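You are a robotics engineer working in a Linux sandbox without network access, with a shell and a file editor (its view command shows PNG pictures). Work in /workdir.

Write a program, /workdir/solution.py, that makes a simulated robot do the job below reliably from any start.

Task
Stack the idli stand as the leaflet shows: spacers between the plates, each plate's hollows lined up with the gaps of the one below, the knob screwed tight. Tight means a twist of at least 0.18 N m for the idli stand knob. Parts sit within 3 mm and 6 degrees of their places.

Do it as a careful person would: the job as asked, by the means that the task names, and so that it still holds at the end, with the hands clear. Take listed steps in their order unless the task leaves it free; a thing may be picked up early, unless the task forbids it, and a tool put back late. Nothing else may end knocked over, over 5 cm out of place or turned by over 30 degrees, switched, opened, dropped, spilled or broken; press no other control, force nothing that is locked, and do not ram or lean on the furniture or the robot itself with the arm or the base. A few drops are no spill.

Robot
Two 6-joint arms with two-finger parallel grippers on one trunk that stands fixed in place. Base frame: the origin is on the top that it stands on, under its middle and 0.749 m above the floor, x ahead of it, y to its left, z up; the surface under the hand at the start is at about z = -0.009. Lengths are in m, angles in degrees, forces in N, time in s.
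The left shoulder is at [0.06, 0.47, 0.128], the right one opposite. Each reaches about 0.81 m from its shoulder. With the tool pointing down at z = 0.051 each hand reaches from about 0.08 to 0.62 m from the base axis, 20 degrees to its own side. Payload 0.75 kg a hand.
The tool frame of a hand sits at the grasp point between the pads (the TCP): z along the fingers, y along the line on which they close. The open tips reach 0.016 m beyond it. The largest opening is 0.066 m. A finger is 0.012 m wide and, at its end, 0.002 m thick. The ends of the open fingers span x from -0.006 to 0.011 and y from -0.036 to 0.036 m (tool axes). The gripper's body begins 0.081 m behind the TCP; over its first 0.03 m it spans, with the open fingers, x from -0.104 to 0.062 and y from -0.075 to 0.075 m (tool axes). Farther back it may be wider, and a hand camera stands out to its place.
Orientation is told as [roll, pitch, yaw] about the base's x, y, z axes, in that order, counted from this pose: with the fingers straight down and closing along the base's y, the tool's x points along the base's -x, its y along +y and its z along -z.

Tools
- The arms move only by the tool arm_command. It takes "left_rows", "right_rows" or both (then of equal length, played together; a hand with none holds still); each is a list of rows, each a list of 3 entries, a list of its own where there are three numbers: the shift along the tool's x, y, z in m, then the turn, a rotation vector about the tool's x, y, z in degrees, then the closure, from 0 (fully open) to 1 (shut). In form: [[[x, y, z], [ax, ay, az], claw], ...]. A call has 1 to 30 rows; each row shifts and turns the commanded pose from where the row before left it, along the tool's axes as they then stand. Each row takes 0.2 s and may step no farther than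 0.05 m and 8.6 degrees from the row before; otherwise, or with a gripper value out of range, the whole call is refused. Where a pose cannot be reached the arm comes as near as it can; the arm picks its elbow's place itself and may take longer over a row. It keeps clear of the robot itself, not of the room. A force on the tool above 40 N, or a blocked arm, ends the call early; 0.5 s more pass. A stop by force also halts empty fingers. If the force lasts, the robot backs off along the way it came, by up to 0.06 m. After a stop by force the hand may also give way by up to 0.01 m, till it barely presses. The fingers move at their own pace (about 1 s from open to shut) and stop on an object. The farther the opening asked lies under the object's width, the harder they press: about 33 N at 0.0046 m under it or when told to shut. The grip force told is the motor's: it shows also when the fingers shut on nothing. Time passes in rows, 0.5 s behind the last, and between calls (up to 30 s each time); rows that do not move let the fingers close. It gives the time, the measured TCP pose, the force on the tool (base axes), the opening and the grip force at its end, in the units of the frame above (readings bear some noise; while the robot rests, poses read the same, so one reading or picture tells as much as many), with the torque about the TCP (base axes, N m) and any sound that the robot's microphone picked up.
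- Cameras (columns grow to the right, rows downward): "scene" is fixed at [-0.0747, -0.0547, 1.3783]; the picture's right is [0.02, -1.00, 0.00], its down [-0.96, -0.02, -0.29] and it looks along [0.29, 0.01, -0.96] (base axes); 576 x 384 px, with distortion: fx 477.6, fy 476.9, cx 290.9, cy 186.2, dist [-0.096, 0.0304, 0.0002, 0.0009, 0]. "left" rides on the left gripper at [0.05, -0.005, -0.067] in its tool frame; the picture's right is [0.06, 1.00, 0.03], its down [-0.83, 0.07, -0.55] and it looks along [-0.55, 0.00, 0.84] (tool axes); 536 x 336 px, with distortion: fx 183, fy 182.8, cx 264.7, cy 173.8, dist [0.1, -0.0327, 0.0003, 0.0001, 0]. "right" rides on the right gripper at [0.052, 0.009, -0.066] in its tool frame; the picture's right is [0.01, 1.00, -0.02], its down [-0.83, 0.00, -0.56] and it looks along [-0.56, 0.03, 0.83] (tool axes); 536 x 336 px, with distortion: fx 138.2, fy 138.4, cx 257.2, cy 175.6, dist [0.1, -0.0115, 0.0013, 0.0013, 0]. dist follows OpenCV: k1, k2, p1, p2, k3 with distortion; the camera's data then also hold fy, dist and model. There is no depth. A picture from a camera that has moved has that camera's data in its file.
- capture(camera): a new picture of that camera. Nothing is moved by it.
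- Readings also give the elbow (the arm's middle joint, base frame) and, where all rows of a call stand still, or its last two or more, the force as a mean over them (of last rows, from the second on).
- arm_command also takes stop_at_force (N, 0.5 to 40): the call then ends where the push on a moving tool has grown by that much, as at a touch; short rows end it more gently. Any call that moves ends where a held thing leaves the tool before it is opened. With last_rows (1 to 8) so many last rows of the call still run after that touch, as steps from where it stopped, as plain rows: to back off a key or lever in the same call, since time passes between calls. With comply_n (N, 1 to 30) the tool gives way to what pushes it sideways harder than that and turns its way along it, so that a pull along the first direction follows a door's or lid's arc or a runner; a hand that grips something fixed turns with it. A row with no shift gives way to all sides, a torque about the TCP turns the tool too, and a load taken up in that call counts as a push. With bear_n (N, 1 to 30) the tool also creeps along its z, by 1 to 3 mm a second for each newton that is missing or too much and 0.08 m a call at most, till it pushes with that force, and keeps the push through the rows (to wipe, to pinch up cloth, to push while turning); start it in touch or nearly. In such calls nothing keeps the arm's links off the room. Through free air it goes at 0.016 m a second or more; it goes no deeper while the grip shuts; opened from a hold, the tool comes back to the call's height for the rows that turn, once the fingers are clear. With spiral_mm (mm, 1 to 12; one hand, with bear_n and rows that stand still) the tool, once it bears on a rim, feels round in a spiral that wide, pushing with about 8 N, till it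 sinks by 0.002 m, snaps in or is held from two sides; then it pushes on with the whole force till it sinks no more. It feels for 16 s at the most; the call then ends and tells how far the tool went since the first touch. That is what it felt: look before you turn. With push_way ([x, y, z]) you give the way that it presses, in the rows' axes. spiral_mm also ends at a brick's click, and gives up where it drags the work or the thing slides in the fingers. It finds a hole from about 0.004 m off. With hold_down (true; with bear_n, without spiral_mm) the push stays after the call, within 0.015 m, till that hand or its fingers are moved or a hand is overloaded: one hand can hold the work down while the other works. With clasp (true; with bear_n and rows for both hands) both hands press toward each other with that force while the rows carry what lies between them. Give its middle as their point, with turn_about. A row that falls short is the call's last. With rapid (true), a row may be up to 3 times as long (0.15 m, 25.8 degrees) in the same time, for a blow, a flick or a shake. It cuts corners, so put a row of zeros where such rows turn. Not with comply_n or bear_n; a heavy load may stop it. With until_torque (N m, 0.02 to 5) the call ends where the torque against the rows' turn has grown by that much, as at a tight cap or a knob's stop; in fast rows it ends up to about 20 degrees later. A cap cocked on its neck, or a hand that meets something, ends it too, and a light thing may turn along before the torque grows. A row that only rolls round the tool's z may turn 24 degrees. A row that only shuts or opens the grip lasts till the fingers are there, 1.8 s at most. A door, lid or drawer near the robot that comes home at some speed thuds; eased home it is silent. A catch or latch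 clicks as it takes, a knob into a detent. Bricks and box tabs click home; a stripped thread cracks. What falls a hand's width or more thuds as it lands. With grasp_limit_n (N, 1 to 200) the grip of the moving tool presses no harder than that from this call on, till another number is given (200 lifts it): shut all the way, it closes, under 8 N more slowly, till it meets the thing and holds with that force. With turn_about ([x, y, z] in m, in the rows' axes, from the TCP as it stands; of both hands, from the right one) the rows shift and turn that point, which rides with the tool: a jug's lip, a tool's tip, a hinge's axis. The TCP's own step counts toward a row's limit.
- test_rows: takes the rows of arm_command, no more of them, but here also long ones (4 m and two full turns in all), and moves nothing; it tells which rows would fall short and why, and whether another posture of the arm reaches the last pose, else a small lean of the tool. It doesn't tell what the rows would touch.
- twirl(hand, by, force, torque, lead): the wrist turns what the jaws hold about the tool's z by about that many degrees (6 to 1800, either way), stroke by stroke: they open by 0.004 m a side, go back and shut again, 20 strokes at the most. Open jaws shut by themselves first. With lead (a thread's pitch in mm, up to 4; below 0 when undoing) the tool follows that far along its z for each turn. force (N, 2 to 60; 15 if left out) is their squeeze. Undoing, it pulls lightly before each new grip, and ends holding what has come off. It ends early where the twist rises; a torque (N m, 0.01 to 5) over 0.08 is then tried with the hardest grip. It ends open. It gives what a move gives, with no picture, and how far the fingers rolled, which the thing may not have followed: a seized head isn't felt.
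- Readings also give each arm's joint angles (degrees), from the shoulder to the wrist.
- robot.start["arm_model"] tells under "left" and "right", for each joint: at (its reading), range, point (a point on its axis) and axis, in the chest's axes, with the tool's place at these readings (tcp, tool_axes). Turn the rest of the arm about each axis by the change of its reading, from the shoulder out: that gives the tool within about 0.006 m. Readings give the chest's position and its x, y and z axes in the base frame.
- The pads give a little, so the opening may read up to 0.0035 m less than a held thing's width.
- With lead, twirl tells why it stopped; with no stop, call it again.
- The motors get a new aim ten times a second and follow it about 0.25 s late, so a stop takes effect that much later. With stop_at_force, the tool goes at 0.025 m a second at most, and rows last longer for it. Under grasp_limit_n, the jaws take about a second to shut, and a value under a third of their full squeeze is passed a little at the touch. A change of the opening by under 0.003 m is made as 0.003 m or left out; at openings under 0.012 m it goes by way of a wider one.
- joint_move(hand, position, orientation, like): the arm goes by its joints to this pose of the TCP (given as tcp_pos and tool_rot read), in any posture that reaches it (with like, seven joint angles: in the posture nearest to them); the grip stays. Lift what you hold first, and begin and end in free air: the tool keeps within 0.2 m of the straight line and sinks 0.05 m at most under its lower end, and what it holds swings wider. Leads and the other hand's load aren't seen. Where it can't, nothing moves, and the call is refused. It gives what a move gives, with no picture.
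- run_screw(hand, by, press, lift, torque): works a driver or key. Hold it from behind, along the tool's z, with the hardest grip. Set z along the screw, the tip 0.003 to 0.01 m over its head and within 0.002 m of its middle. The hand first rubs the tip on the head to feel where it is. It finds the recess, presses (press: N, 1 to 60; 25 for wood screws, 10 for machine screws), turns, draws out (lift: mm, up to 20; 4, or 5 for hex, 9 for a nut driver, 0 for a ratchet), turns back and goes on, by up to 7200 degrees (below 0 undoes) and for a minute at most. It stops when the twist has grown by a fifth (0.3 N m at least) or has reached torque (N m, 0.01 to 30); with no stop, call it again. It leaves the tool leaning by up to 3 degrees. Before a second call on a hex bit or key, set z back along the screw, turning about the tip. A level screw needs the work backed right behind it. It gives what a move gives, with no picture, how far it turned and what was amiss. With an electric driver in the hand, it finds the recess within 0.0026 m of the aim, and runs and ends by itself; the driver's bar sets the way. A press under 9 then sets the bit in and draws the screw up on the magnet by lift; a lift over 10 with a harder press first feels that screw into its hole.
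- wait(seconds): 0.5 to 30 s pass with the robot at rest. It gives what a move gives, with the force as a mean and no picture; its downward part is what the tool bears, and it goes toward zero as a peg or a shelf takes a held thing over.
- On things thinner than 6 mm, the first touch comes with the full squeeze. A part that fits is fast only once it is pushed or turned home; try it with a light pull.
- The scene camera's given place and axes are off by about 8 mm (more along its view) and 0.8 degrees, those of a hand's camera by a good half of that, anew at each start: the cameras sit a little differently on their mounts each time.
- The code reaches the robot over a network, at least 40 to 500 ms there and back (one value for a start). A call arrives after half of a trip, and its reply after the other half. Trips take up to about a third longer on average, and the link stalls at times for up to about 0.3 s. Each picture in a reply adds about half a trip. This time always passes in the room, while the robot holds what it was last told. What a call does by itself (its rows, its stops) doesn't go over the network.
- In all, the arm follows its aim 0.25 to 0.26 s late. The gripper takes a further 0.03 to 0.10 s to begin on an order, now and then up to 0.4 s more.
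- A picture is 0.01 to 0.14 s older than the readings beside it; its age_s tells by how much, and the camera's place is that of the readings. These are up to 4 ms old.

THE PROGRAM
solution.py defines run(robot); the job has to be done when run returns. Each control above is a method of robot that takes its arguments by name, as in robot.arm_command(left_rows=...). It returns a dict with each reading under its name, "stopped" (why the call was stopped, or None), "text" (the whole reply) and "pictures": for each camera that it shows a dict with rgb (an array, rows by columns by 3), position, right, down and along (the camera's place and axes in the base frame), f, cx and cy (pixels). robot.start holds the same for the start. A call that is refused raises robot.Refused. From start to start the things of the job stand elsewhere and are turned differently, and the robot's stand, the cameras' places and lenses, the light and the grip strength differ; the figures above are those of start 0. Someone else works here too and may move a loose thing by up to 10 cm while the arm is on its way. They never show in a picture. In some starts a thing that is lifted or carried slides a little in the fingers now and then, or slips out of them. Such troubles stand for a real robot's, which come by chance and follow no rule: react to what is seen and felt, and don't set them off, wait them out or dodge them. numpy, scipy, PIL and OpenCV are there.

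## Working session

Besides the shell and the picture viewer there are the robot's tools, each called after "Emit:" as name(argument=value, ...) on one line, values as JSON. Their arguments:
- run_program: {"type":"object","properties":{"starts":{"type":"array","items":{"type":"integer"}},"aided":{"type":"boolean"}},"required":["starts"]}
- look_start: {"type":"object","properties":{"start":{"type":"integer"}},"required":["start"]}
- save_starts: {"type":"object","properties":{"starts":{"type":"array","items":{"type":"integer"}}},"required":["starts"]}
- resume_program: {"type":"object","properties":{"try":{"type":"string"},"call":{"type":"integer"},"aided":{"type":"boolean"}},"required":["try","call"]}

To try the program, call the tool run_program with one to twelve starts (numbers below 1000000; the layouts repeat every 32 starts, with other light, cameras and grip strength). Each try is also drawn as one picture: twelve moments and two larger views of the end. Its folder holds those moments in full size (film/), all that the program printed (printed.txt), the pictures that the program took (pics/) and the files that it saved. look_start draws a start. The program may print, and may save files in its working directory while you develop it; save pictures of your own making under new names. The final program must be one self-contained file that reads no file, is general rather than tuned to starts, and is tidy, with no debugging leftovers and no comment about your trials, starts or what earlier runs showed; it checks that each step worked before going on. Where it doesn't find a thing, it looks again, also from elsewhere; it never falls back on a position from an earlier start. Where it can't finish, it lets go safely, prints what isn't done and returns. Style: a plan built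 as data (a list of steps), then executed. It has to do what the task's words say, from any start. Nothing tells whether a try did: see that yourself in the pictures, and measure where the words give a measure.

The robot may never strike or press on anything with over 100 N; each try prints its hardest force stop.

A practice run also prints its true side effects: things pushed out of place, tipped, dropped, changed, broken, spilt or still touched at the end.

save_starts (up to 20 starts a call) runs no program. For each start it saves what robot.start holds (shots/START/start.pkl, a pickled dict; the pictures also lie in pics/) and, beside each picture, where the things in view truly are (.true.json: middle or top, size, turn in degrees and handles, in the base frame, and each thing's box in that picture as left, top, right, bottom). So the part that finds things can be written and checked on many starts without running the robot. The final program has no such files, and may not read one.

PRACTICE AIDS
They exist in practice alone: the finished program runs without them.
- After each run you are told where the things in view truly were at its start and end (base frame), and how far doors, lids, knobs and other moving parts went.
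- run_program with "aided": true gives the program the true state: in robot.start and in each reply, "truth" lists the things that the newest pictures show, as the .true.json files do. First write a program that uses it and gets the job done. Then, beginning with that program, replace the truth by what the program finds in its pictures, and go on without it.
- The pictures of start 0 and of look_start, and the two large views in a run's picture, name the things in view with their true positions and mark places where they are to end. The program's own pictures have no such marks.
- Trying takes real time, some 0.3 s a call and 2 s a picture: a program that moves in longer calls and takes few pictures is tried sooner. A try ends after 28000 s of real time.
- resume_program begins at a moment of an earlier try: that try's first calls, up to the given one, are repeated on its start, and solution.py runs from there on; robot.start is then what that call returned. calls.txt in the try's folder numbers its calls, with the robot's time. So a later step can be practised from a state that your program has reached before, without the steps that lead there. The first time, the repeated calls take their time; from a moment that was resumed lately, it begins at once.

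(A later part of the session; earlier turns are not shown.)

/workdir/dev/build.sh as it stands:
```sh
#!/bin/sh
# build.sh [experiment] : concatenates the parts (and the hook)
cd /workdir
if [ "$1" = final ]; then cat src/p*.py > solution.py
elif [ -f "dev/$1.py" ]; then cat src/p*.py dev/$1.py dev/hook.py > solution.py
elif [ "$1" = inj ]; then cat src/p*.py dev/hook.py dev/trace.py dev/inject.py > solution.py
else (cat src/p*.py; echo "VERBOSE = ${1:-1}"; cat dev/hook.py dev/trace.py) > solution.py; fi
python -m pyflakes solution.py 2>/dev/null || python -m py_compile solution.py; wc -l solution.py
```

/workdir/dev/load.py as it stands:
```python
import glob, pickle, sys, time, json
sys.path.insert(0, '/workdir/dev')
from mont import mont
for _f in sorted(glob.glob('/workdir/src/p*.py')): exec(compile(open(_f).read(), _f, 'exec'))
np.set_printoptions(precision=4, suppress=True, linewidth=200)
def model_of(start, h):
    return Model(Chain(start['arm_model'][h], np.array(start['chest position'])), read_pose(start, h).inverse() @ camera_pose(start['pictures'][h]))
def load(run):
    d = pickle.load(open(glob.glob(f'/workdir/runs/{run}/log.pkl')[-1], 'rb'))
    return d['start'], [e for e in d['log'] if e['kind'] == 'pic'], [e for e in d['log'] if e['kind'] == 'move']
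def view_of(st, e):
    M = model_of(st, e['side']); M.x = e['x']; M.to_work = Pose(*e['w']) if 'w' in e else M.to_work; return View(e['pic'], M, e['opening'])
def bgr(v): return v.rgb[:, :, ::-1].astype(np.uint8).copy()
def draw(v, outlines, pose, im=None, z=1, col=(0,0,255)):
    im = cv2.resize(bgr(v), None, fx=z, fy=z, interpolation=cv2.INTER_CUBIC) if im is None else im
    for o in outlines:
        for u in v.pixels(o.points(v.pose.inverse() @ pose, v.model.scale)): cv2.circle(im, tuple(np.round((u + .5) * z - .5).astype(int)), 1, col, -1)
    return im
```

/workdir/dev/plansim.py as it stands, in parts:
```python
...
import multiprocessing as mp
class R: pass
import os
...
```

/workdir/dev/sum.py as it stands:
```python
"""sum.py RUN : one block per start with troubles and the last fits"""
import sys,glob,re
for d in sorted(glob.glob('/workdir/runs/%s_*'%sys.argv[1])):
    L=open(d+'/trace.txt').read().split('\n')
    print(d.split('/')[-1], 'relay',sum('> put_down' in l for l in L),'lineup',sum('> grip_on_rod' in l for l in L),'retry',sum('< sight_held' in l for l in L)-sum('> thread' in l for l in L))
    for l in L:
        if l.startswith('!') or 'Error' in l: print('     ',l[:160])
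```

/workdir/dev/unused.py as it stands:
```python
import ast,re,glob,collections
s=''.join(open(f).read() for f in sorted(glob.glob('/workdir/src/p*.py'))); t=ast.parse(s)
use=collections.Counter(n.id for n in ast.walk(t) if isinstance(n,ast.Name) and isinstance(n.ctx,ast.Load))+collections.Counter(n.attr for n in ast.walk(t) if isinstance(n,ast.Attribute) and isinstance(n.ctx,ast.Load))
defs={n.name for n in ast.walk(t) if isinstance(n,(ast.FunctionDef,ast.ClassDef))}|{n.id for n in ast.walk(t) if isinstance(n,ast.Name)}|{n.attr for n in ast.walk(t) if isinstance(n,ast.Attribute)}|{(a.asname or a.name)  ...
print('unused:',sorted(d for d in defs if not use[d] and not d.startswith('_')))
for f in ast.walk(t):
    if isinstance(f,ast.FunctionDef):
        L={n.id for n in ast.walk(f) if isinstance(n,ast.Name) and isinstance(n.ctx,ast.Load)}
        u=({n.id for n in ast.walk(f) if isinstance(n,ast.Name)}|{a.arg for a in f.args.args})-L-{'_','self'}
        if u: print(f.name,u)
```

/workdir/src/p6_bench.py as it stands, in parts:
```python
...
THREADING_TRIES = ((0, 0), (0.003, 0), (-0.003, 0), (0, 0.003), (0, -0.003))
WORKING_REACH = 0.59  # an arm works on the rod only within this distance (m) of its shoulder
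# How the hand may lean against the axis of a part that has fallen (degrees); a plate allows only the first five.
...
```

Emit:
run_program(starts=[200,201,202,203,204,205])

```text
start 200: the program ran to its end; ended at 699 s after 613 calls; force stops 0; side effects: none; picture: runs/038_start200/film.png
truly, at the start (base frame, m): idli plate middle [0.266, 0.134, 0.017], turned 47.0 degrees; steel spacer middle [0.227, 0.013, 0.012], turned 0.0 degrees; idli plate middle [0.391, -0.333, 0.017], turned -101.0 degrees; steel spacer middle [0.214, -0.047, 0.012], turned 88.0 degrees; idli plate middle [0.382, -0.029, 0.017], turned 77.0 degrees; steel spacer middle [0.221, -0.283, 0.012], turned 171.0 degrees; idli plate middle [0.254, -0.481, 0.017], turned -44.0 degrees; idli stand knob middle [0.224, -0.326, 0.018], turned 67.0 degrees; steel liner middle [0.602, -0.512, 0.027], turned -89.0 degrees; idli stand foot middle [0.28, -0.171, 0.095], turned -89.0 degrees; blue work board middle [0.319, -0.17, 0.003], turned -89.0 degrees; idli stand leaflet middle [0.593, -0.167, 0.122], turned -89.0 degrees; green checked napkin middle [0.217, -0.776, 0.012], its own corners [[0.326, -0.799, -0.006], [0.305, -0.7, -0.006], [0.126, -0.767, -0.006], [0.235, -0.891, -0.003]], 29% lying open
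truly, at the end (base frame, m): idli plate middle [0.279, -0.172, 0.046], turned -1.0 degrees; steel spacer middle [0.279, -0.171, 0.065], turned 25.0 degrees; idli plate middle [0.279, -0.172, 0.121], turned -92.0 degrees; steel spacer middle [0.279, -0.172, 0.102], turned 139.0 degrees; idli plate middle [0.278, -0.172, 0.084], turned 134.0 degrees; steel spacer middle [0.279, -0.172, 0.14], turned 125.0 degrees; idli plate middle [0.279, -0.172, 0.159], turned -47.0 degrees; idli stand knob middle [0.279, -0.172, 0.183], turned 112.0 degrees; idli stand foot middle [0.279, -0.172, 0.095], turned -92.0 degrees; blue work board middle [0.318, -0.17, 0.003], turned -89.0 degrees; steel liner middle [0.602, -0.512, 0.027], turned -89.0 degrees; green checked napkin middle [0.217, -0.776, 0.012], its own corners [[0.326, -0.799, -0.006], [0.305, -0.7, -0.006], [0.126, -0.767, -0.006], [0.235, -0.891, -0.003]], 29% lying open
The stand is stacked and its knob is tight.

start 201: the program ran to its end; ended at 829 s after 676 calls; force stops 0; side effects: none; picture: runs/038_start201/film.png
truly, at the start (base frame, m): idli plate middle [0.297, 0.212, 0.016], turned 47.0 degrees; steel spacer middle [0.248, 0.069, 0.011], turned 39.0 degrees; idli plate middle [0.416, -0.247, 0.016], turned 15.0 degrees; steel spacer middle [0.238, 0.013, 0.011], turned -21.0 degrees; idli plate middle [0.42, 0.067, 0.016], turned -2.0 degrees; steel spacer middle [0.233, -0.217, 0.011], turned 81.0 degrees; idli plate middle [0.259, -0.405, 0.016], turned 139.0 degrees; idli stand knob middle [0.247, -0.264, 0.017], turned -161.0 degrees; idli stand foot middle [0.304, -0.093, 0.096], turned -92.0 degrees; blue work board middle [0.344, -0.095, 0.001], turned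 -92.0 degrees; idli stand leaflet middle [0.619, -0.104, 0.127], turned -92.0 degrees; steel liner middle [0.612, -0.449, 0.026], turned -92.0 degrees
truly, at the end (base frame, m): idli plate middle [0.302, -0.095, 0.161], turned 41.0 degrees; steel spacer middle [0.302, -0.095, 0.065], turned 64.0 degrees; idli plate middle [0.302, -0.094, 0.046], turned 88.0 degrees; steel spacer middle [0.302, -0.095, 0.104], turned 42.0 degrees; idli plate middle [0.302, -0.095, 0.084], turned -47.0 degrees; steel spacer middle [0.303, -0.095, 0.142], turned 32.0 degrees; idli plate middle [0.302, -0.095, 0.123], turned 177.0 degrees; idli stand knob middle [0.303, -0.094, 0.187], turned 26.0 degrees; green checked napkin middle [0.214, -0.695, 0.01], its own corners [[0.322, -0.723, -0.008], [0.306, -0.623, -0.008], [0.124, -0.682, -0.008], [0.227, -0.81, -0.005]], 29% lying open; steel liner middle [0.612, -0.449, 0.026], turned -92.0 degrees; red chapati box middle [0.573, -0.708, 0.024], turned -92.0 degrees
The stand is stacked and its knob is tight.

start 202: the program ran to its end; ended at 1015 s after 717 calls; force stops 0; side effects: none; picture: runs/038_start202/film.png
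truly, at the start (base frame, m): idli plate middle [0.265, 0.195, 0.023], turned -61.0 degrees; steel spacer middle [0.215, 0.065, 0.018], turned 180.0 degrees; idli plate middle [0.426, -0.255, 0.023], turned 155.0 degrees; steel spacer middle [0.219, -0.022, 0.018], turned 2.0 degrees; idli plate middle [0.38, 0.054, 0.023], turned 6.0 degrees; steel spacer middle [0.218, -0.228, 0.018], turned 10.0 degrees; idli plate middle [0.269, -0.402, 0.023], turned 155.0 degrees; idli stand knob middle [0.225, -0.301, 0.024], turned 112.0 degrees; idli stand foot middle [0.294, -0.109, 0.101], turned -87.0 degrees; blue work board middle [0.332, -0.107, 0.009], turned -87.0 degrees; idli stand leaflet middle [0.607, -0.09, 0.135], turned -87.0 degrees
truly, at the end (base frame, m): idli plate middle [0.291, -0.11, 0.165], turned -42.0 degrees; steel spacer middle [0.291, -0.11, 0.071], turned 166.0 degrees; idli plate middle [0.291, -0.11, 0.09], turned 139.0 degrees; steel spacer middle [0.291, -0.11, 0.108], turned 68.0 degrees; idli plate middle [0.291, -0.11, 0.052], turned -86.0 degrees; steel spacer middle [0.291, -0.109, 0.146], turned -31.0 degrees; idli plate middle [0.291, -0.11, 0.127], turned -177.0 degrees; idli stand knob middle [0.291, -0.109, 0.19], turned 83.0 degrees; green checked napkin middle [0.259, -0.716, 0.017], its own corners [[0.37, -0.735, 0.0], [0.344, -0.636, 0.0], [0.168, -0.712, 0.0], [0.284, -0.83, 0.003]], 29% lying open; steel liner middle [0.632, -0.434, 0.03], turned -87.0 degrees; idli stand foot middle [0.291, -0.109, 0.101], turned -87.0 degrees
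stack plate 1: the plate does not lie as it was seen
The stand is stacked and its knob is tight.

start 203: the program ran to its end; ended at 798 s after 612 calls; force stops 0; side effects: none; picture: runs/038_start203/film.png
truly, at the start (base frame, m): idli plate middle [0.238, 0.15, 0.02], turned -172.0 degrees; steel spacer middle [0.218, 0.022, 0.015], turned -60.0 degrees; idli plate middle [0.409, -0.314, 0.02], turned 39.0 degrees; steel spacer middle [0.203, -0.069, 0.015], turned 0.0 degrees; idli plate middle [0.378, 0.018, 0.02], turned 143.0 degrees; steel spacer middle [0.238, -0.276, 0.015], turned 178.0 degrees; idli plate middle [0.319, -0.464, 0.02], turned 151.0 degrees; idli stand knob middle [0.234, -0.316, 0.02], turned -10.0 degrees; idli stand foot middle [0.287, -0.159, 0.098], turned -83.0 degrees; blue work board middle [0.325, -0.154, 0.005], turned -83.0 degrees; idli stand leaflet middle [0.599, -0.121, 0.132], turned -83.0 degrees; steel liner middle [0.644, -0.463, 0.032], turned -83.0 degrees
truly, at the end (base frame, m): idli plate middle [0.286, -0.159, 0.049], turned -174.0 degrees; steel spacer middle [0.285, -0.16, 0.068], turned -84.0 degrees; idli plate middle [0.286, -0.16, 0.125], turned 6.0 degrees; steel spacer middle [0.285, -0.16, 0.106], turned 53.0 degrees; idli plate middle [0.286, -0.16, 0.087], turned 142.0 degrees; steel spacer middle [0.285, -0.159, 0.143], turned 151.0 degrees; idli plate middle [0.285, -0.16, 0.162], turned -129.0 degrees; idli stand knob middle [0.286, -0.159, 0.187], turned 5.0 degrees; green checked napkin middle [0.289, -0.767, 0.014], its own corners [[0.401, -0.779, -0.003], [0.369, -0.682, -0.003], [0.198, -0.768, -0.003], [0.32, -0.879, -0.001]], 29% lying open; idli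 stand foot middle [0.286, -0.159, 0.098], turned -85.0 degrees; blue work board middle [0.325, -0.154, 0.005], turned -83.0 degrees; steel liner middle [0.644, -0.463, 0.032], turned -83.0 degrees
The stand is stacked and its knob is tight.

start 204: the program ran to its end; ended at 1163 s after 534 calls; force stops 0; side effects: none; picture: runs/038_start204/film.png
truly, at the start (base frame, m): idli plate middle [0.325, 0.238, 0.023], turned 48.0 degrees; steel spacer middle [0.264, 0.103, 0.018], turned 59.0 degrees; idli plate middle [0.395, -0.223, 0.023], turned 95.0 degrees; steel spacer middle [0.26, 0.056, 0.018], turned 147.0 degrees; idli plate middle [0.417, 0.083, 0.023], turned 76.0 degrees; steel spacer middle [0.223, -0.191, 0.018], turned 50.0 degrees; idli plate middle [0.254, -0.348, 0.023], turned -105.0 degrees; idli stand knob middle [0.241, -0.233, 0.024], turned -15.0 degrees; idli stand foot middle [0.315, -0.06, 0.103], turned -95.0 degrees; blue work board middle [0.355, -0.064, 0.008], turned -95.0 degrees; idli stand leaflet middle [0.628, -0.09, 0.131], turned -95.0 degrees
truly, at the end (base frame, m): idli plate middle [0.325, 0.238, 0.023], turned 48.0 degrees; idli plate middle [0.316, -0.063, 0.053], turned 176.0 degrees; steel spacer middle [0.316, -0.063, 0.112], turned -140.0 degrees; idli plate middle [0.417, 0.083, 0.023], turned 76.0 degrees; steel spacer middle [0.223, -0.191, 0.018], turned 50.0 degrees; idli plate middle [0.315, -0.062, 0.092], turned -48.0 degrees; idli stand knob middle [0.241, -0.233, 0.024], turned -15.0 degrees; green checked napkin middle [0.19, -0.655, 0.017], its own corners [[0.296, -0.69, -0.001], [0.285, -0.589, -0.001], [0.1, -0.637, -0.001], [0.196, -0.771, 0.002]], 29%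 lying open; steel liner middle [0.601, -0.434, 0.03], turned -95.0 degrees; red chapati box middle [0.56, -0.694, 0.028], turned -96.0 degrees
stack plate 3: no plate is found that a hand can take
stack plate 3: no plate is found that a hand can take
stack plate 3: no plate is found that a hand can take
stack plate 3: no plate is found that a hand can take
stack plate 3: no plate is found that a hand can take
stack plate 3: no plate is found that a hand can take
Not done: stack plate 3, line up plate 3, stack spacer 3, stack plate 4, line up plate 4, put the knob on, tighten the knob

start 205: the program ran to its end; ended at 904 s after 734 calls; force stops 0; side effects: none; picture: runs/038_start205/film.png
truly, at the start (base frame, m): idli plate middle [0.317, 0.272, 0.016], turned 155.0 degrees; steel spacer middle [0.272, 0.129, 0.011], turned 119.0 degrees; idli plate middle [0.445, -0.179, 0.016], turned 107.0 degrees; steel spacer middle [0.254, 0.087, 0.011], turned -117.0 degrees; idli plate middle [0.409, 0.118, 0.016], turned -11.0 degrees; steel spacer middle [0.285, -0.119, 0.011], turned 36.0 degrees; idli plate middle [0.314, -0.328, 0.016], turned 126.0 degrees; idli stand knob middle [0.289, -0.176, 0.016], turned 163.0 degrees; idli stand foot middle [0.333, -0.025, 0.091], turned -89.0 degrees; blue work board middle [0.371, -0.024, 0.002], turned -89.0 degrees; idli stand leaflet middle [0.646, -0.018, 0.128], turned -89.0 degrees
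truly, at the end (base frame, m): idli plate middle [0.334, -0.025, 0.044], turned 90.0 degrees; idli plate middle [0.334, -0.026, 0.117], turned 87.0 degrees; steel spacer middle [0.334, -0.025, 0.099], turned -152.0 degrees; idli plate middle [0.334, -0.025, 0.08], turned -48.0 degrees; idli plate middle [0.334, -0.026, 0.153], turned 129.0 degrees; idli stand knob middle [0.335, -0.025, 0.177], turned 66.0 degrees; green checked napkin middle [0.276, -0.631, 0.011], its own corners [[0.385, -0.653, -0.006], [0.363, -0.553, -0.006], [0.184, -0.623, -0.006], [0.295, -0.745, -0.004]], 29% lying open
The stand is stacked and its knob is tight.
```

View /workdir/runs/038_start204/film.png

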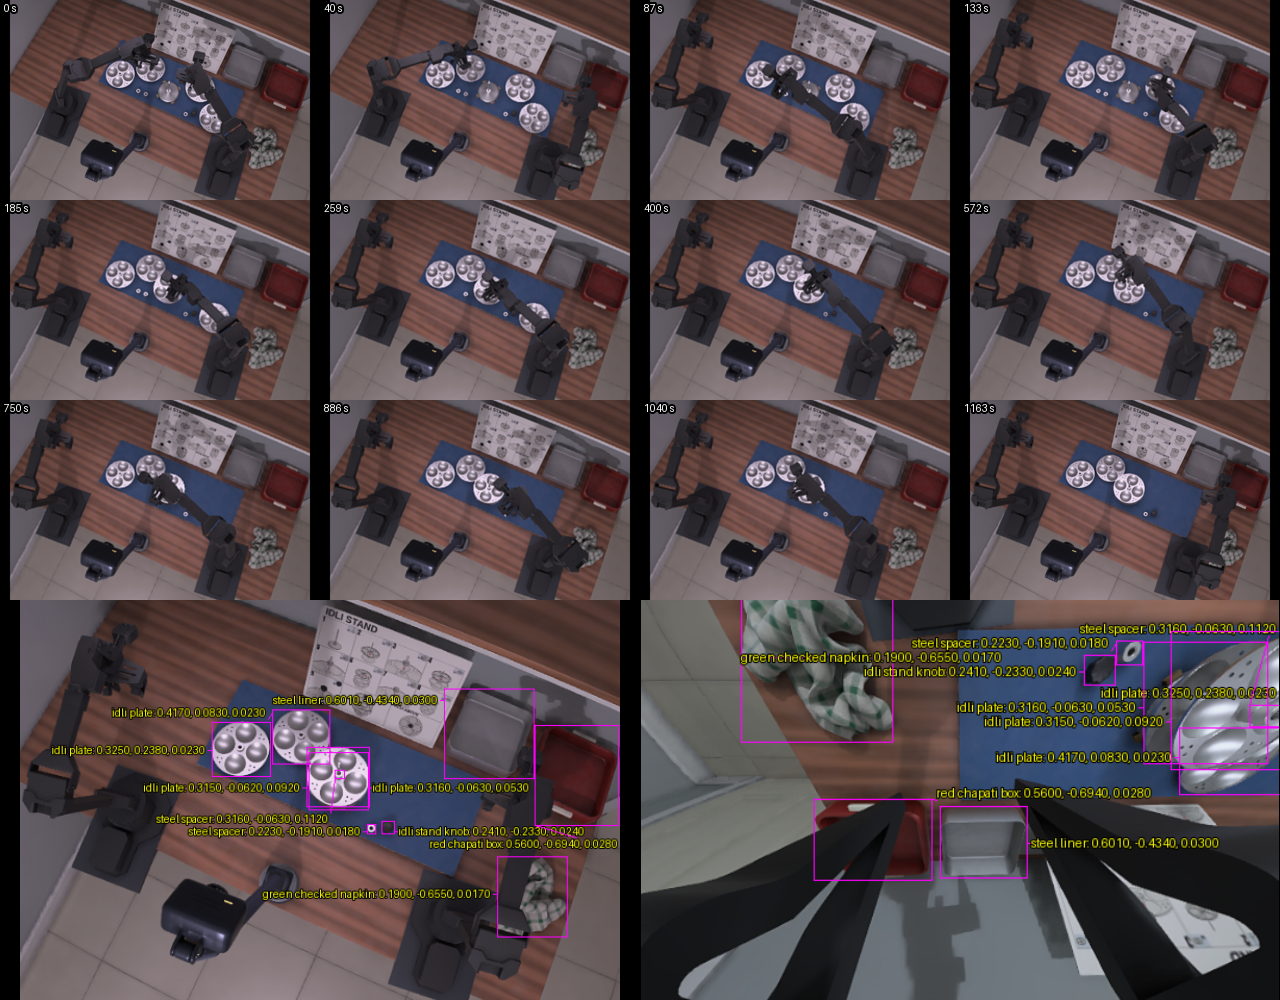

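```bash
cd /workdir && sed -i 's/^class R: pass/class R: pass\nimport os\nWORKING_REACH = float(os.environ.get("WR", WORKING_REACH))/' dev/plansim.py && for s in 1 2 3; do WR=0.565 python dev/plansim.py $s 1 7 12 24 30 0 | cut -c1-190; done
```

```text
 1 L0.59 R0.49 Pr3.8 Sr2.3 Pr3.8 Sr3.8 [l -1,29>-6,21 1.8 3.5] Pr1.9 Sr0.8 [l 10,14>-6,19 1.5 3.7] Pr1.9 Kr3.8 50s
 7 L0.59 R0.48 Pr1.2 Sr2.3 Pr3.8 Sr1.7 Pr3.9 Sr3.8 [l -1,32>-6,18 1.8 3.9] Pr2.1 Kr3.8 14s
12 L0.59 R0.48 Pr3.8 Sr2.0 Pr3.9 Sr1.7 [l 8,15>11,16 1.7 2.0] Pr0.4 Sr3.1 [l -1,29>-6,19 1.8 3.8] Pr2.1 Kr3.8 18s
24 L0.58 R0.48 Pr1.4 Sr2.6 Pr3.8 Sr2.3 Pr3.8 Sr3.8 [l -1,29>-6,16 1.8 4.1] Pr2.3 Kr3.8 15s
30 L0.58 R0.49 Pr2.0 Sr2.6 Pr3.9 Sr2.3 Pr3.7 Sr3.5 [l -1,30>-6,16 1.8 4.2] Pr2.4 Kr3.8 16s
 0 L0.57 R0.50 Pr3.8 Sr2.0 Pr3.8 Sr2.3 [l -2,30>-6,21 1.8 3.8] Pr2.0 Sr3.7 [l 10,14>-6,18 1.8 3.9] Pr2.1 Kr3.8 50s
 1 L0.59 R0.49 Pr3.8 Sr2.4 Pr3.8 Sr3.8 [l -1,29>-6,21 1.8 3.6] Pr1.9 Sr0.9 [l 10,14>-6,19 1.6 3.8] Pr2.0 Kr3.8 51s
 7 L0.59 R0.48 Pr1.2 Sr2.3 Pr3.8 Sr1.7 Pr3.9 Sr3.8 [l -1,32>-6,18 1.8 3.9] Pr2.1 Kr3.8 14s
12 L0.59 R0.48 Pr3.8 Sr2.1 Pr3.9 Sr1.8  NO RELAY
24 L0.58 R0.48 Pr1.3 Sr2.4 Pr3.8 Sr2.3 Pr3.8 Sr3.8 [l -1,29>-6,16 1.8 4.1] Pr2.2 Kr3.8 15s
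30 L0.58 R0.49 Pr3.8 Sr2.8 Pr3.8 Sr2.4 [l -1,30>-6,22 1.8 4.0] Pr2.1 Sr3.5 [l 8,14>-6,18 1.9 4.2] Pr2.4 Kr3.8 57s
 0 L0.57 R0.50 Pr3.9 Sr2.0 Pr3.8 Sr2.3 [l -2,30>-6,18 1.8 4.1] Pr2.2 Sr3.8 [l 10,14>-6,18 1.8 4.0] Pr2.1 Kr3.8 52s
 1 L0.59 R0.49 Pr3.8 Sr2.3 Pr3.8 Sr3.8 [l -1,29>-6,21 1.8 3.6] Pr1.9 Sr0.9 [l 10,14>-6,19 1.6 3.7] Pr2.0 Kr3.8 62s
 7 L0.59 R0.48 Pr1.2 Sr2.2 Pr3.8 Sr1.8 Pr3.9 Sr3.8 [l -1,32>-6,18 1.8 4.0] Pr2.2 Kr3.8 17s
12 L0.59 R0.48 Pr3.7 Sr2.0 Pr3.8 Sr1.6  NO RELAY
24 L0.58 R0.48 Pr2.1 Sr2.4 Pr3.8 Sr2.3 Pr3.8 Sr3.8 [l -1,29>-6,16 1.8 4.0] Pr2.2 Kr3.8 18s
30 L0.58 R0.49 Pr3.8 Sr2.7 Pr3.8 Sr2.3 [l -1,30>-6,22 1.8 3.9] Pr2.0 Sr3.5 [l 8,14>-6,16 1.9 4.3] Pr2.5 Kr3.8 69s
 0 L0.57 R0.50 Pr3.8 Sr2.1 Pr3.8 Sr2.0 [l -2,30>-6,21 1.8 3.9] Pr2.1 Sr3.8 [l 10,14>-6,19 1.8 3.8] Pr2.0 Kr3.8 63s
```

```bash
cd /workdir && sed -i 's/^WORKING_REACH = 0.59/WORKING_REACH = 0.62/' src/p6_bench.py && python dev/plansim.py 2 5 9 10 16 23 25 26 27 12 7 | cut -c1-150; sh dev/build.sh 1
```

```text
 5 L0.61 R0.44 Pr2.2 Sr3.2 Pr3.8 Sr3.0 Pr3.8 Sr3.7 Pl0.8 Kr3.8 3s
 9 L0.61 R0.45 Pr3.6 Sr3.1 Pr1.5 Sr2.4 Pr3.7 Sr3.2 [l -1,30>-6,18 1.8 4.2] Pr2.5 Kr3.8 17s
10 L0.62 R0.43 Pr2.1 Sr3.3 Pr3.8 Sr3.0 Pr3.9 Sr3.8 [l -1,30>-6,18 1.8 5.0] Pr3.2 Kr3.8 19s
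16 L0.61 R0.47 Pr3.8 Sr2.7 Pr1.5 Sr2.1 Pr3.8 Sr3.2 [l 0,30>-6,16 1.8 4.2] Pr2.4 Kr3.8 17s
23 L0.62 R0.47 Pr1.6 Sr2.5 Pr3.7 Sr1.6 Pr3.7 Sr3.3 [l -1,30>-6,18 1.8 4.1] Pr2.3 Kr3.8 18s
25 L0.62 R0.47 Pr1.9 Sr2.7 Pr3.8 Sr1.9 Pr3.8 Sr3.8 [l -3,32>-6,19 1.8 4.1] Pr2.3 Kr3.8 19s
26 L0.62 R0.46 Pr2.3 Sr2.4 Pr3.8 Sr2.1 Pr3.8 Sr3.8 [l 0,29>-6,18 1.8 4.2] Pr2.3 Kr3.8 20s
27 L0.62 R0.43 Pr2.4 Sr3.2 Pr3.8 Sr2.9 Pr3.8 Sr3.8 [l -1,31>-6,18 1.8 5.1] Pr3.3 Kr3.8 19s
12 L0.59 R0.48 Pl2.1 Sl2.1 Pl2.0 Sl2.1 Pr3.8 Sr3.1 Pr3.9 Kr3.8 3s
 7 L0.59 R0.48 Pl1.6 Sr2.3 Pl1.7 Sl2.1 Pr3.7 Sr3.8 Pr3.9 Kr3.8 3s
1769 solution.py
```

Emit:
run_program(starts=[133,137,144,151,204,135], aided=true)

```text
start 133: the program ran to its end; ended at 1074 s after 843 calls; force stops 0; side effects: none; picture: runs/039_start133/film.png
truly, at the start (base frame, m): idli plate middle [0.249, 0.216, 0.015], turned -43.0 degrees; steel spacer middle [0.193, 0.088, 0.01], turned 47.0 degrees; idli plate middle [0.414, -0.231, 0.015], turned 41.0 degrees; steel spacer middle [0.221, 0.021, 0.01], turned -81.0 degrees; idli plate middle [0.379, 0.066, 0.015], turned -173.0 degrees; steel spacer middle [0.249, -0.194, 0.01], turned 150.0 degrees; idli plate middle [0.286, -0.363, 0.015], turned 31.0 degrees; idli stand knob middle [0.233, -0.259, 0.015], turned 25.0 degrees; idli stand foot middle [0.288, -0.092, 0.091], turned -87.0 degrees; blue work board middle [0.325, -0.09, 0.001], turned -87.0 degrees; idli stand leaflet middle [0.599, -0.073, 0.123], turned -87.0 degrees; steel liner middle [0.626, -0.417, 0.026], turned -87.0 degrees
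truly, at the end (base frame, m): idli plate middle [0.287, -0.094, 0.153], turned -47.0 degrees; idli plate middle [0.287, -0.093, 0.08], turned 45.0 degrees; idli plate middle [0.287, -0.094, 0.043], turned -179.0 degrees; idli plate middle [0.287, -0.094, 0.117], turned 89.0 degrees; idli stand knob middle [0.287, -0.093, 0.177], turned -40.0 degrees; green checked napkin middle [0.254, -0.7, 0.01], its own corners [[0.364, -0.718, -0.008], [0.338, -0.62, -0.008], [0.162, -0.696, -0.008], [0.278, -0.814, -0.005]], 29% lying open; steel liner middle [0.626, -0.417, 0.026], turned -87.0 degrees
stack spacer 1: the spacer does not lie as it was seen
The stand is stacked and its knob is tight.

start 137: the program ran to its end; ended at 1002 s after 683 calls; force stops 0; side effects: none; picture: runs/039_start137/film.png
truly, at the start (base frame, m): idli plate middle [0.297, 0.212, 0.016], turned 47.0 degrees; steel spacer middle [0.248, 0.069, 0.011], turned 38.0 degrees; idli plate middle [0.416, -0.247, 0.016], turned 15.0 degrees; steel spacer middle [0.238, 0.013, 0.011], turned -21.0 degrees; idli plate middle [0.42, 0.066, 0.016], turned -2.0 degrees; steel spacer middle [0.233, -0.217, 0.011], turned 81.0 degrees; idli plate middle [0.259, -0.405, 0.016], turned 139.0 degrees; idli stand knob middle [0.247, -0.264, 0.017], turned -161.0 degrees; idli stand foot middle [0.304, -0.093, 0.096], turned -92.0 degrees; blue work board middle [0.344, -0.095, 0.001], turned -92.0 degrees; idli stand leaflet middle [0.619, -0.104, 0.127], turned -92.0 degrees
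truly, at the end (base frame, m): idli plate middle [0.302, -0.095, 0.161], turned 42.0 degrees; steel spacer middle [0.302, -0.095, 0.065], turned 25.0 degrees; idli plate middle [0.302, -0.094, 0.046], turned 88.0 degrees; steel spacer middle [0.302, -0.094, 0.104], turned 37.0 degrees; idli plate middle [0.302, -0.095, 0.084], turned -49.0 degrees; steel spacer middle [0.302, -0.095, 0.142], turned 40.0 degrees; idli plate middle [0.302, -0.095, 0.123], turned 176.0 degrees; idli stand knob middle [0.302, -0.094, 0.187], turned 48.0 degrees; green checked napkin middle [0.214, -0.695, 0.01], its own corners [[0.322, -0.723, -0.008], [0.306, -0.623, -0.008], [0.123, -0.682, -0.008], [0.227, -0.811, -0.005]], 29% lying open; steel liner middle [0.611, -0.449, 0.026], turned -92.0 degrees; red chapati box middle [0.572, -0.708, 0.024], turned -92.0 degrees
The stand is stacked and its knob is tight.

start 144: the program ran to its end; ended at 1243 s after 794 calls; force stops 0; side effects: none; picture: runs/039_start144/film.png
truly, at the start (base frame, m): idli plate middle [0.335, 0.217, 0.018], turned -137.0 degrees; steel spacer middle [0.272, 0.084, 0.013], turned 45.0 degrees; idli plate middle [0.415, -0.228, 0.018], turned 81.0 degrees; steel spacer middle [0.276, 0.036, 0.013], turned 91.0 degrees; idli plate middle [0.442, 0.059, 0.018], turned 174.0 degrees; steel spacer middle [0.247, -0.213, 0.013], turned 167.0 degrees; idli plate middle [0.309, -0.373, 0.018], turned -13.0 degrees; idli stand knob middle [0.26, -0.26, 0.019], turned -145.0 degrees; idli stand foot middle [0.326, -0.084, 0.095], turned -93.0 degrees; blue work board middle [0.365, -0.087, 0.004], turned -93.0 degrees; idli stand leaflet middle [0.639, -0.101, 0.128], turned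 -93.0 degrees
truly, at the end (base frame, m): idli plate middle [0.327, -0.086, 0.122], turned -95.0 degrees; steel spacer middle [0.327, -0.086, 0.066], turned 10.0 degrees; idli plate middle [0.326, -0.086, 0.047], turned 85.0 degrees; steel spacer middle [0.326, -0.086, 0.103], turned 150.0 degrees; idli plate middle [0.327, -0.086, 0.159], turned -140.0 degrees; idli plate middle [0.327, -0.086, 0.084], turned 41.0 degrees; idli stand knob middle [0.326, -0.086, 0.184], turned -104.0 degrees; green checked napkin middle [0.224, -0.684, 0.013], its own corners [[0.331, -0.715, -0.005], [0.317, -0.614, -0.005], [0.133, -0.67, -0.005], [0.235, -0.8, -0.002]], 29% lying open; steel liner middle [0.626, -0.446, 0.03], turned -93.0 degrees
stack plate 1: the plate does not lie as it was seen
The stand is stacked and its knob is tight.

start 151: the program ran to its end; ended at 967 s after 747 calls; force stops 0; side effects: none; picture: runs/039_start151/film.png
truly, at the start (base frame, m): idli plate middle [0.342, 0.223, 0.02], turned -172.0 degrees; steel spacer middle [0.297, 0.083, 0.014], turned 79.0 degrees; idli plate middle [0.426, -0.255, 0.02], turned 113.0 degrees; steel spacer middle [0.286, 0.029, 0.014], turned -76.0 degrees; idli plate middle [0.434, 0.049, 0.02], turned -52.0 degrees; steel spacer middle [0.244, -0.206, 0.014], turned -15.0 degrees; idli plate middle [0.266, -0.388, 0.02], turned -125.0 degrees; idli stand knob middle [0.245, -0.254, 0.02], turned 90.0 degrees; idli stand foot middle [0.33, -0.085, 0.097], turned -95.0 degrees; blue work board middle [0.368, -0.089, 0.005], turned -95.0 degrees; idli stand leaflet middle [0.641, -0.112, 0.125], turned -95.0 degrees
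truly, at the end (base frame, m): idli plate middle [0.326, -0.086, 0.16], turned -140.0 degrees; idli plate middle [0.326, -0.086, 0.086], turned 131.0 degrees; idli plate middle [0.326, -0.086, 0.048], turned -93.0 degrees; idli plate middle [0.327, -0.087, 0.123], turned -94.0 degrees; idli stand knob middle [0.327, -0.086, 0.185], turned 131.0 degrees; green checked napkin middle [0.208, -0.681, 0.014], its own corners [[0.314, -0.715, -0.003], [0.303, -0.614, -0.003], [0.118, -0.664, -0.003], [0.215, -0.797, -0.001]], 29% lying open; steel liner middle [0.617, -0.457, 0.028], turned -95.0 degrees; red chapati box middle [0.576, -0.714, 0.026], turned -93.0 degrees
The stand is stacked and its knob is tight.

start 204: the program ran to its end; ended at 1084 s after 773 calls; force stops 0; side effects: none; picture: runs/039_start204/film.png
truly, at the start (base frame, m): idli plate middle [0.325, 0.238, 0.023], turned 48.0 degrees; steel spacer middle [0.264, 0.103, 0.018], turned 59.0 degrees; idli plate middle [0.395, -0.223, 0.023], turned 95.0 degrees; steel spacer middle [0.26, 0.056, 0.018], turned 147.0 degrees; idli plate middle [0.417, 0.083, 0.023], turned 76.0 degrees; steel spacer middle [0.223, -0.191, 0.018], turned 50.0 degrees; idli plate middle [0.254, -0.348, 0.023], turned -105.0 degrees; idli stand knob middle [0.241, -0.233, 0.024], turned -15.0 degrees; idli stand foot middle [0.315, -0.06, 0.103], turned -95.0 degrees; blue work board middle [0.355, -0.064, 0.008], turned -95.0 degrees; idli stand leaflet middle [0.628, -0.09, 0.131], turned -95.0 degrees
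truly, at the end (base frame, m): idli plate middle [0.313, -0.06, 0.053], turned -8.0 degrees; idli plate middle [0.313, -0.061, 0.131], turned 81.0 degrees; steel spacer middle [0.313, -0.06, 0.111], turned 175.0 degrees; idli plate middle [0.313, -0.06, 0.092], turned 37.0 degrees; steel spacer middle [0.313, -0.061, 0.15], turned -5.0 degrees; idli plate middle [0.314, -0.061, 0.17], turned -53.0 degrees; idli stand knob middle [0.314, -0.06, 0.195], turned -174.0 degrees; green checked napkin middle [0.19, -0.655, 0.017], its own corners [[0.296, -0.69, -0.001], [0.285, -0.589, -0.001], [0.1, -0.637, -0.001], [0.196, -0.771, 0.002]], 29% lying open; steel liner middle [0.601, -0.434, 0.03], turned -95.0 degrees; red chapati box middle [0.56, -0.694, 0.028], turned -96.0 degrees
stack plate 1: stopped in row 7 (left hand): the held thing left the tool; the commanded pose is now the measured one
The stand is stacked and its knob is tight.

start 135: the program ran to its end; ended at 1193 s after 809 calls; force stops 0; side effects: none; picture: runs/039_start135/film.png
truly, at the start (base frame, m): idli plate middle [0.337, 0.263, 0.023], turned 25.0 degrees; steel spacer middle [0.276, 0.133, 0.018], turned -120.0 degrees; idli plate middle [0.405, -0.216, 0.023], turned -65.0 degrees; steel spacer middle [0.27, 0.063, 0.018], turned 121.0 degrees; idli plate middle [0.45, 0.073, 0.023], turned -43.0 degrees; steel spacer middle [0.234, -0.177, 0.018], turned -58.0 degrees; idli plate middle [0.269, -0.385, 0.023], turned 108.0 degrees; idli stand knob middle [0.239, -0.248, 0.024], turned -162.0 degrees; idli stand foot middle [0.32, -0.061, 0.104], turned -95.0 degrees; blue work board middle [0.36, -0.064, 0.008], turned -95.0 degrees; idli stand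 leaflet middle [0.634, -0.089, 0.135], turned -95.0 degrees; steel liner middle [0.607, -0.433, 0.034], turned -95.0 degrees
truly, at the end (base frame, m): idli plate middle [0.319, -0.063, 0.053], turned -7.0 degrees; idli plate middle [0.32, -0.064, 0.131], turned -98.0 degrees; idli plate middle [0.319, -0.063, 0.092], turned -52.0 degrees; idli plate middle [0.319, -0.064, 0.17], turned 127.0 degrees; idli stand knob middle [0.319, -0.063, 0.195], turned 108.0 degrees; green checked napkin middle [0.197, -0.656, 0.017], its own corners [[0.303, -0.691, 0.0], [0.292, -0.59, 0.0], [0.107, -0.639, 0.0], [0.203, -0.773, 0.002]], 29% lying open; steel liner middle [0.607, -0.433, 0.034], turned -95.0 degrees; red chapati box middle [0.554, -0.69, 0.032], turned -95.0 degrees
put the knob on: the knob does not lie as it was seen
The stand is stacked and its knob is tight.
```

```bash
cd /workdir && python dev/sum.py 039; for d in runs/039_*; do echo $d $(grep "> pick" $d/trace.txt | sed -e 's/> pick (\(.\)[a-z]* \(.\).*score \([-0-9.]*\).*/\2\1\3/'); done
```

```text
039_start133 relay 0 lineup 1 retry 0
      ! TROUBLE in pick the spacer does not lie as it was seen
      ! AT [-84. 182.  53.] None
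      ! LIES []
039_start135 relay 0 lineup 0 retry 0
      ! TROUBLE in pick the knob does not lie as it was seen
      ! AT [ -65. -195.   61.] None
      ! LIES []
039_start137 relay 1 lineup 0 retry 0
039_start144 relay 2 lineup 0 retry 0
      ! TROUBLE in pick the plate does not lie as it was seen
      ! AT [  95. -141.   64.] None
      ! LIES []
039_start151 relay 1 lineup 1 retry 0
039_start204 relay 0 lineup 2 retry 0
      ! TROUBLE in pick stopped in row 7 (left hand): the held thing left the tool; the commanded pose is now the measured one
      ! AT [-26. 301.  75.] plate
      ! LIES []
runs/039_start133 pr2.1 sr3.2 sr2.4 pr3.8 sr3.0 pr3.8 sr3.8 pl0.6 kr3.8
runs/039_start135 pl1.4 sl2.0 pl1.6 sl2.1 pr3.7 sr3.8 pr3.9 kr3.8 kr3.9
runs/039_start137 pr3.6 sr3.1 pr1.4 sr2.5 pr3.6 sr3.2 pl1.8 pr2.7 kr3.8
runs/039_start144 pr3.9 pr3.9 sr2.8 pr3.8 sr2.0 pl1.8 pr2.2 sr3.1 pl1.4 pr2.3 kr3.8
runs/039_start151 pr1.4 sr2.5 pr3.6 sr1.4 pr3.7 sr3.3 pl1.8 pr2.1 kr3.8
runs/039_start204 pl2.1 pl2.1 sl2.1 pl2.0 sl2.1 pr3.8 sr3.0 pr3.9 kr3.8
```

```bash
cd /workdir && sh dev/build.sh final && wc -l solution.py && python dev/unused.py && grep -n "truth\|open(\|pickle\|trace\|DEBUG" solution.py | head; cat dev/build.sh
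```

```text
1676 solution.py
1676 solution.py
unused: ['run']
57:    return v * np.arctan2(sine, (np.trace(matrix) - 1) / 2) / max(sine, 1e-12)
963:    def open(self, width):
973:            if np.trace(midway.R.T @ a.R @ rot(turn / 2)) < 1:
1336:        arm.open(0.025)
1412:        self.arm.open(0)
1429:        self.arm.open(max(self.arm.opening, 0.021) + 0.016 * (self.arm.claw == 1))
1614:            arm.open(KNOB.opening)
#!/bin/sh
# build.sh [experiment] : concatenates the parts (and the hook)
cd /workdir
if [ "$1" = final ]; then cat src/p*.py > solution.py
elif [ -f "dev/$1.py" ]; then cat src/p*.py dev/$1.py dev/hook.py > solution.py
elif [ "$1" = inj ]; then cat src/p*.py dev/hook.py dev/trace.py dev/inject.py > solution.py
else (cat src/p*.py; echo "VERBOSE = ${1:-1}"; cat dev/hook.py dev/trace.py) > solution.py; fi
python -m pyflakes solution.py 2>/dev/null || python -m py_compile solution.py; wc -l solution.py
```

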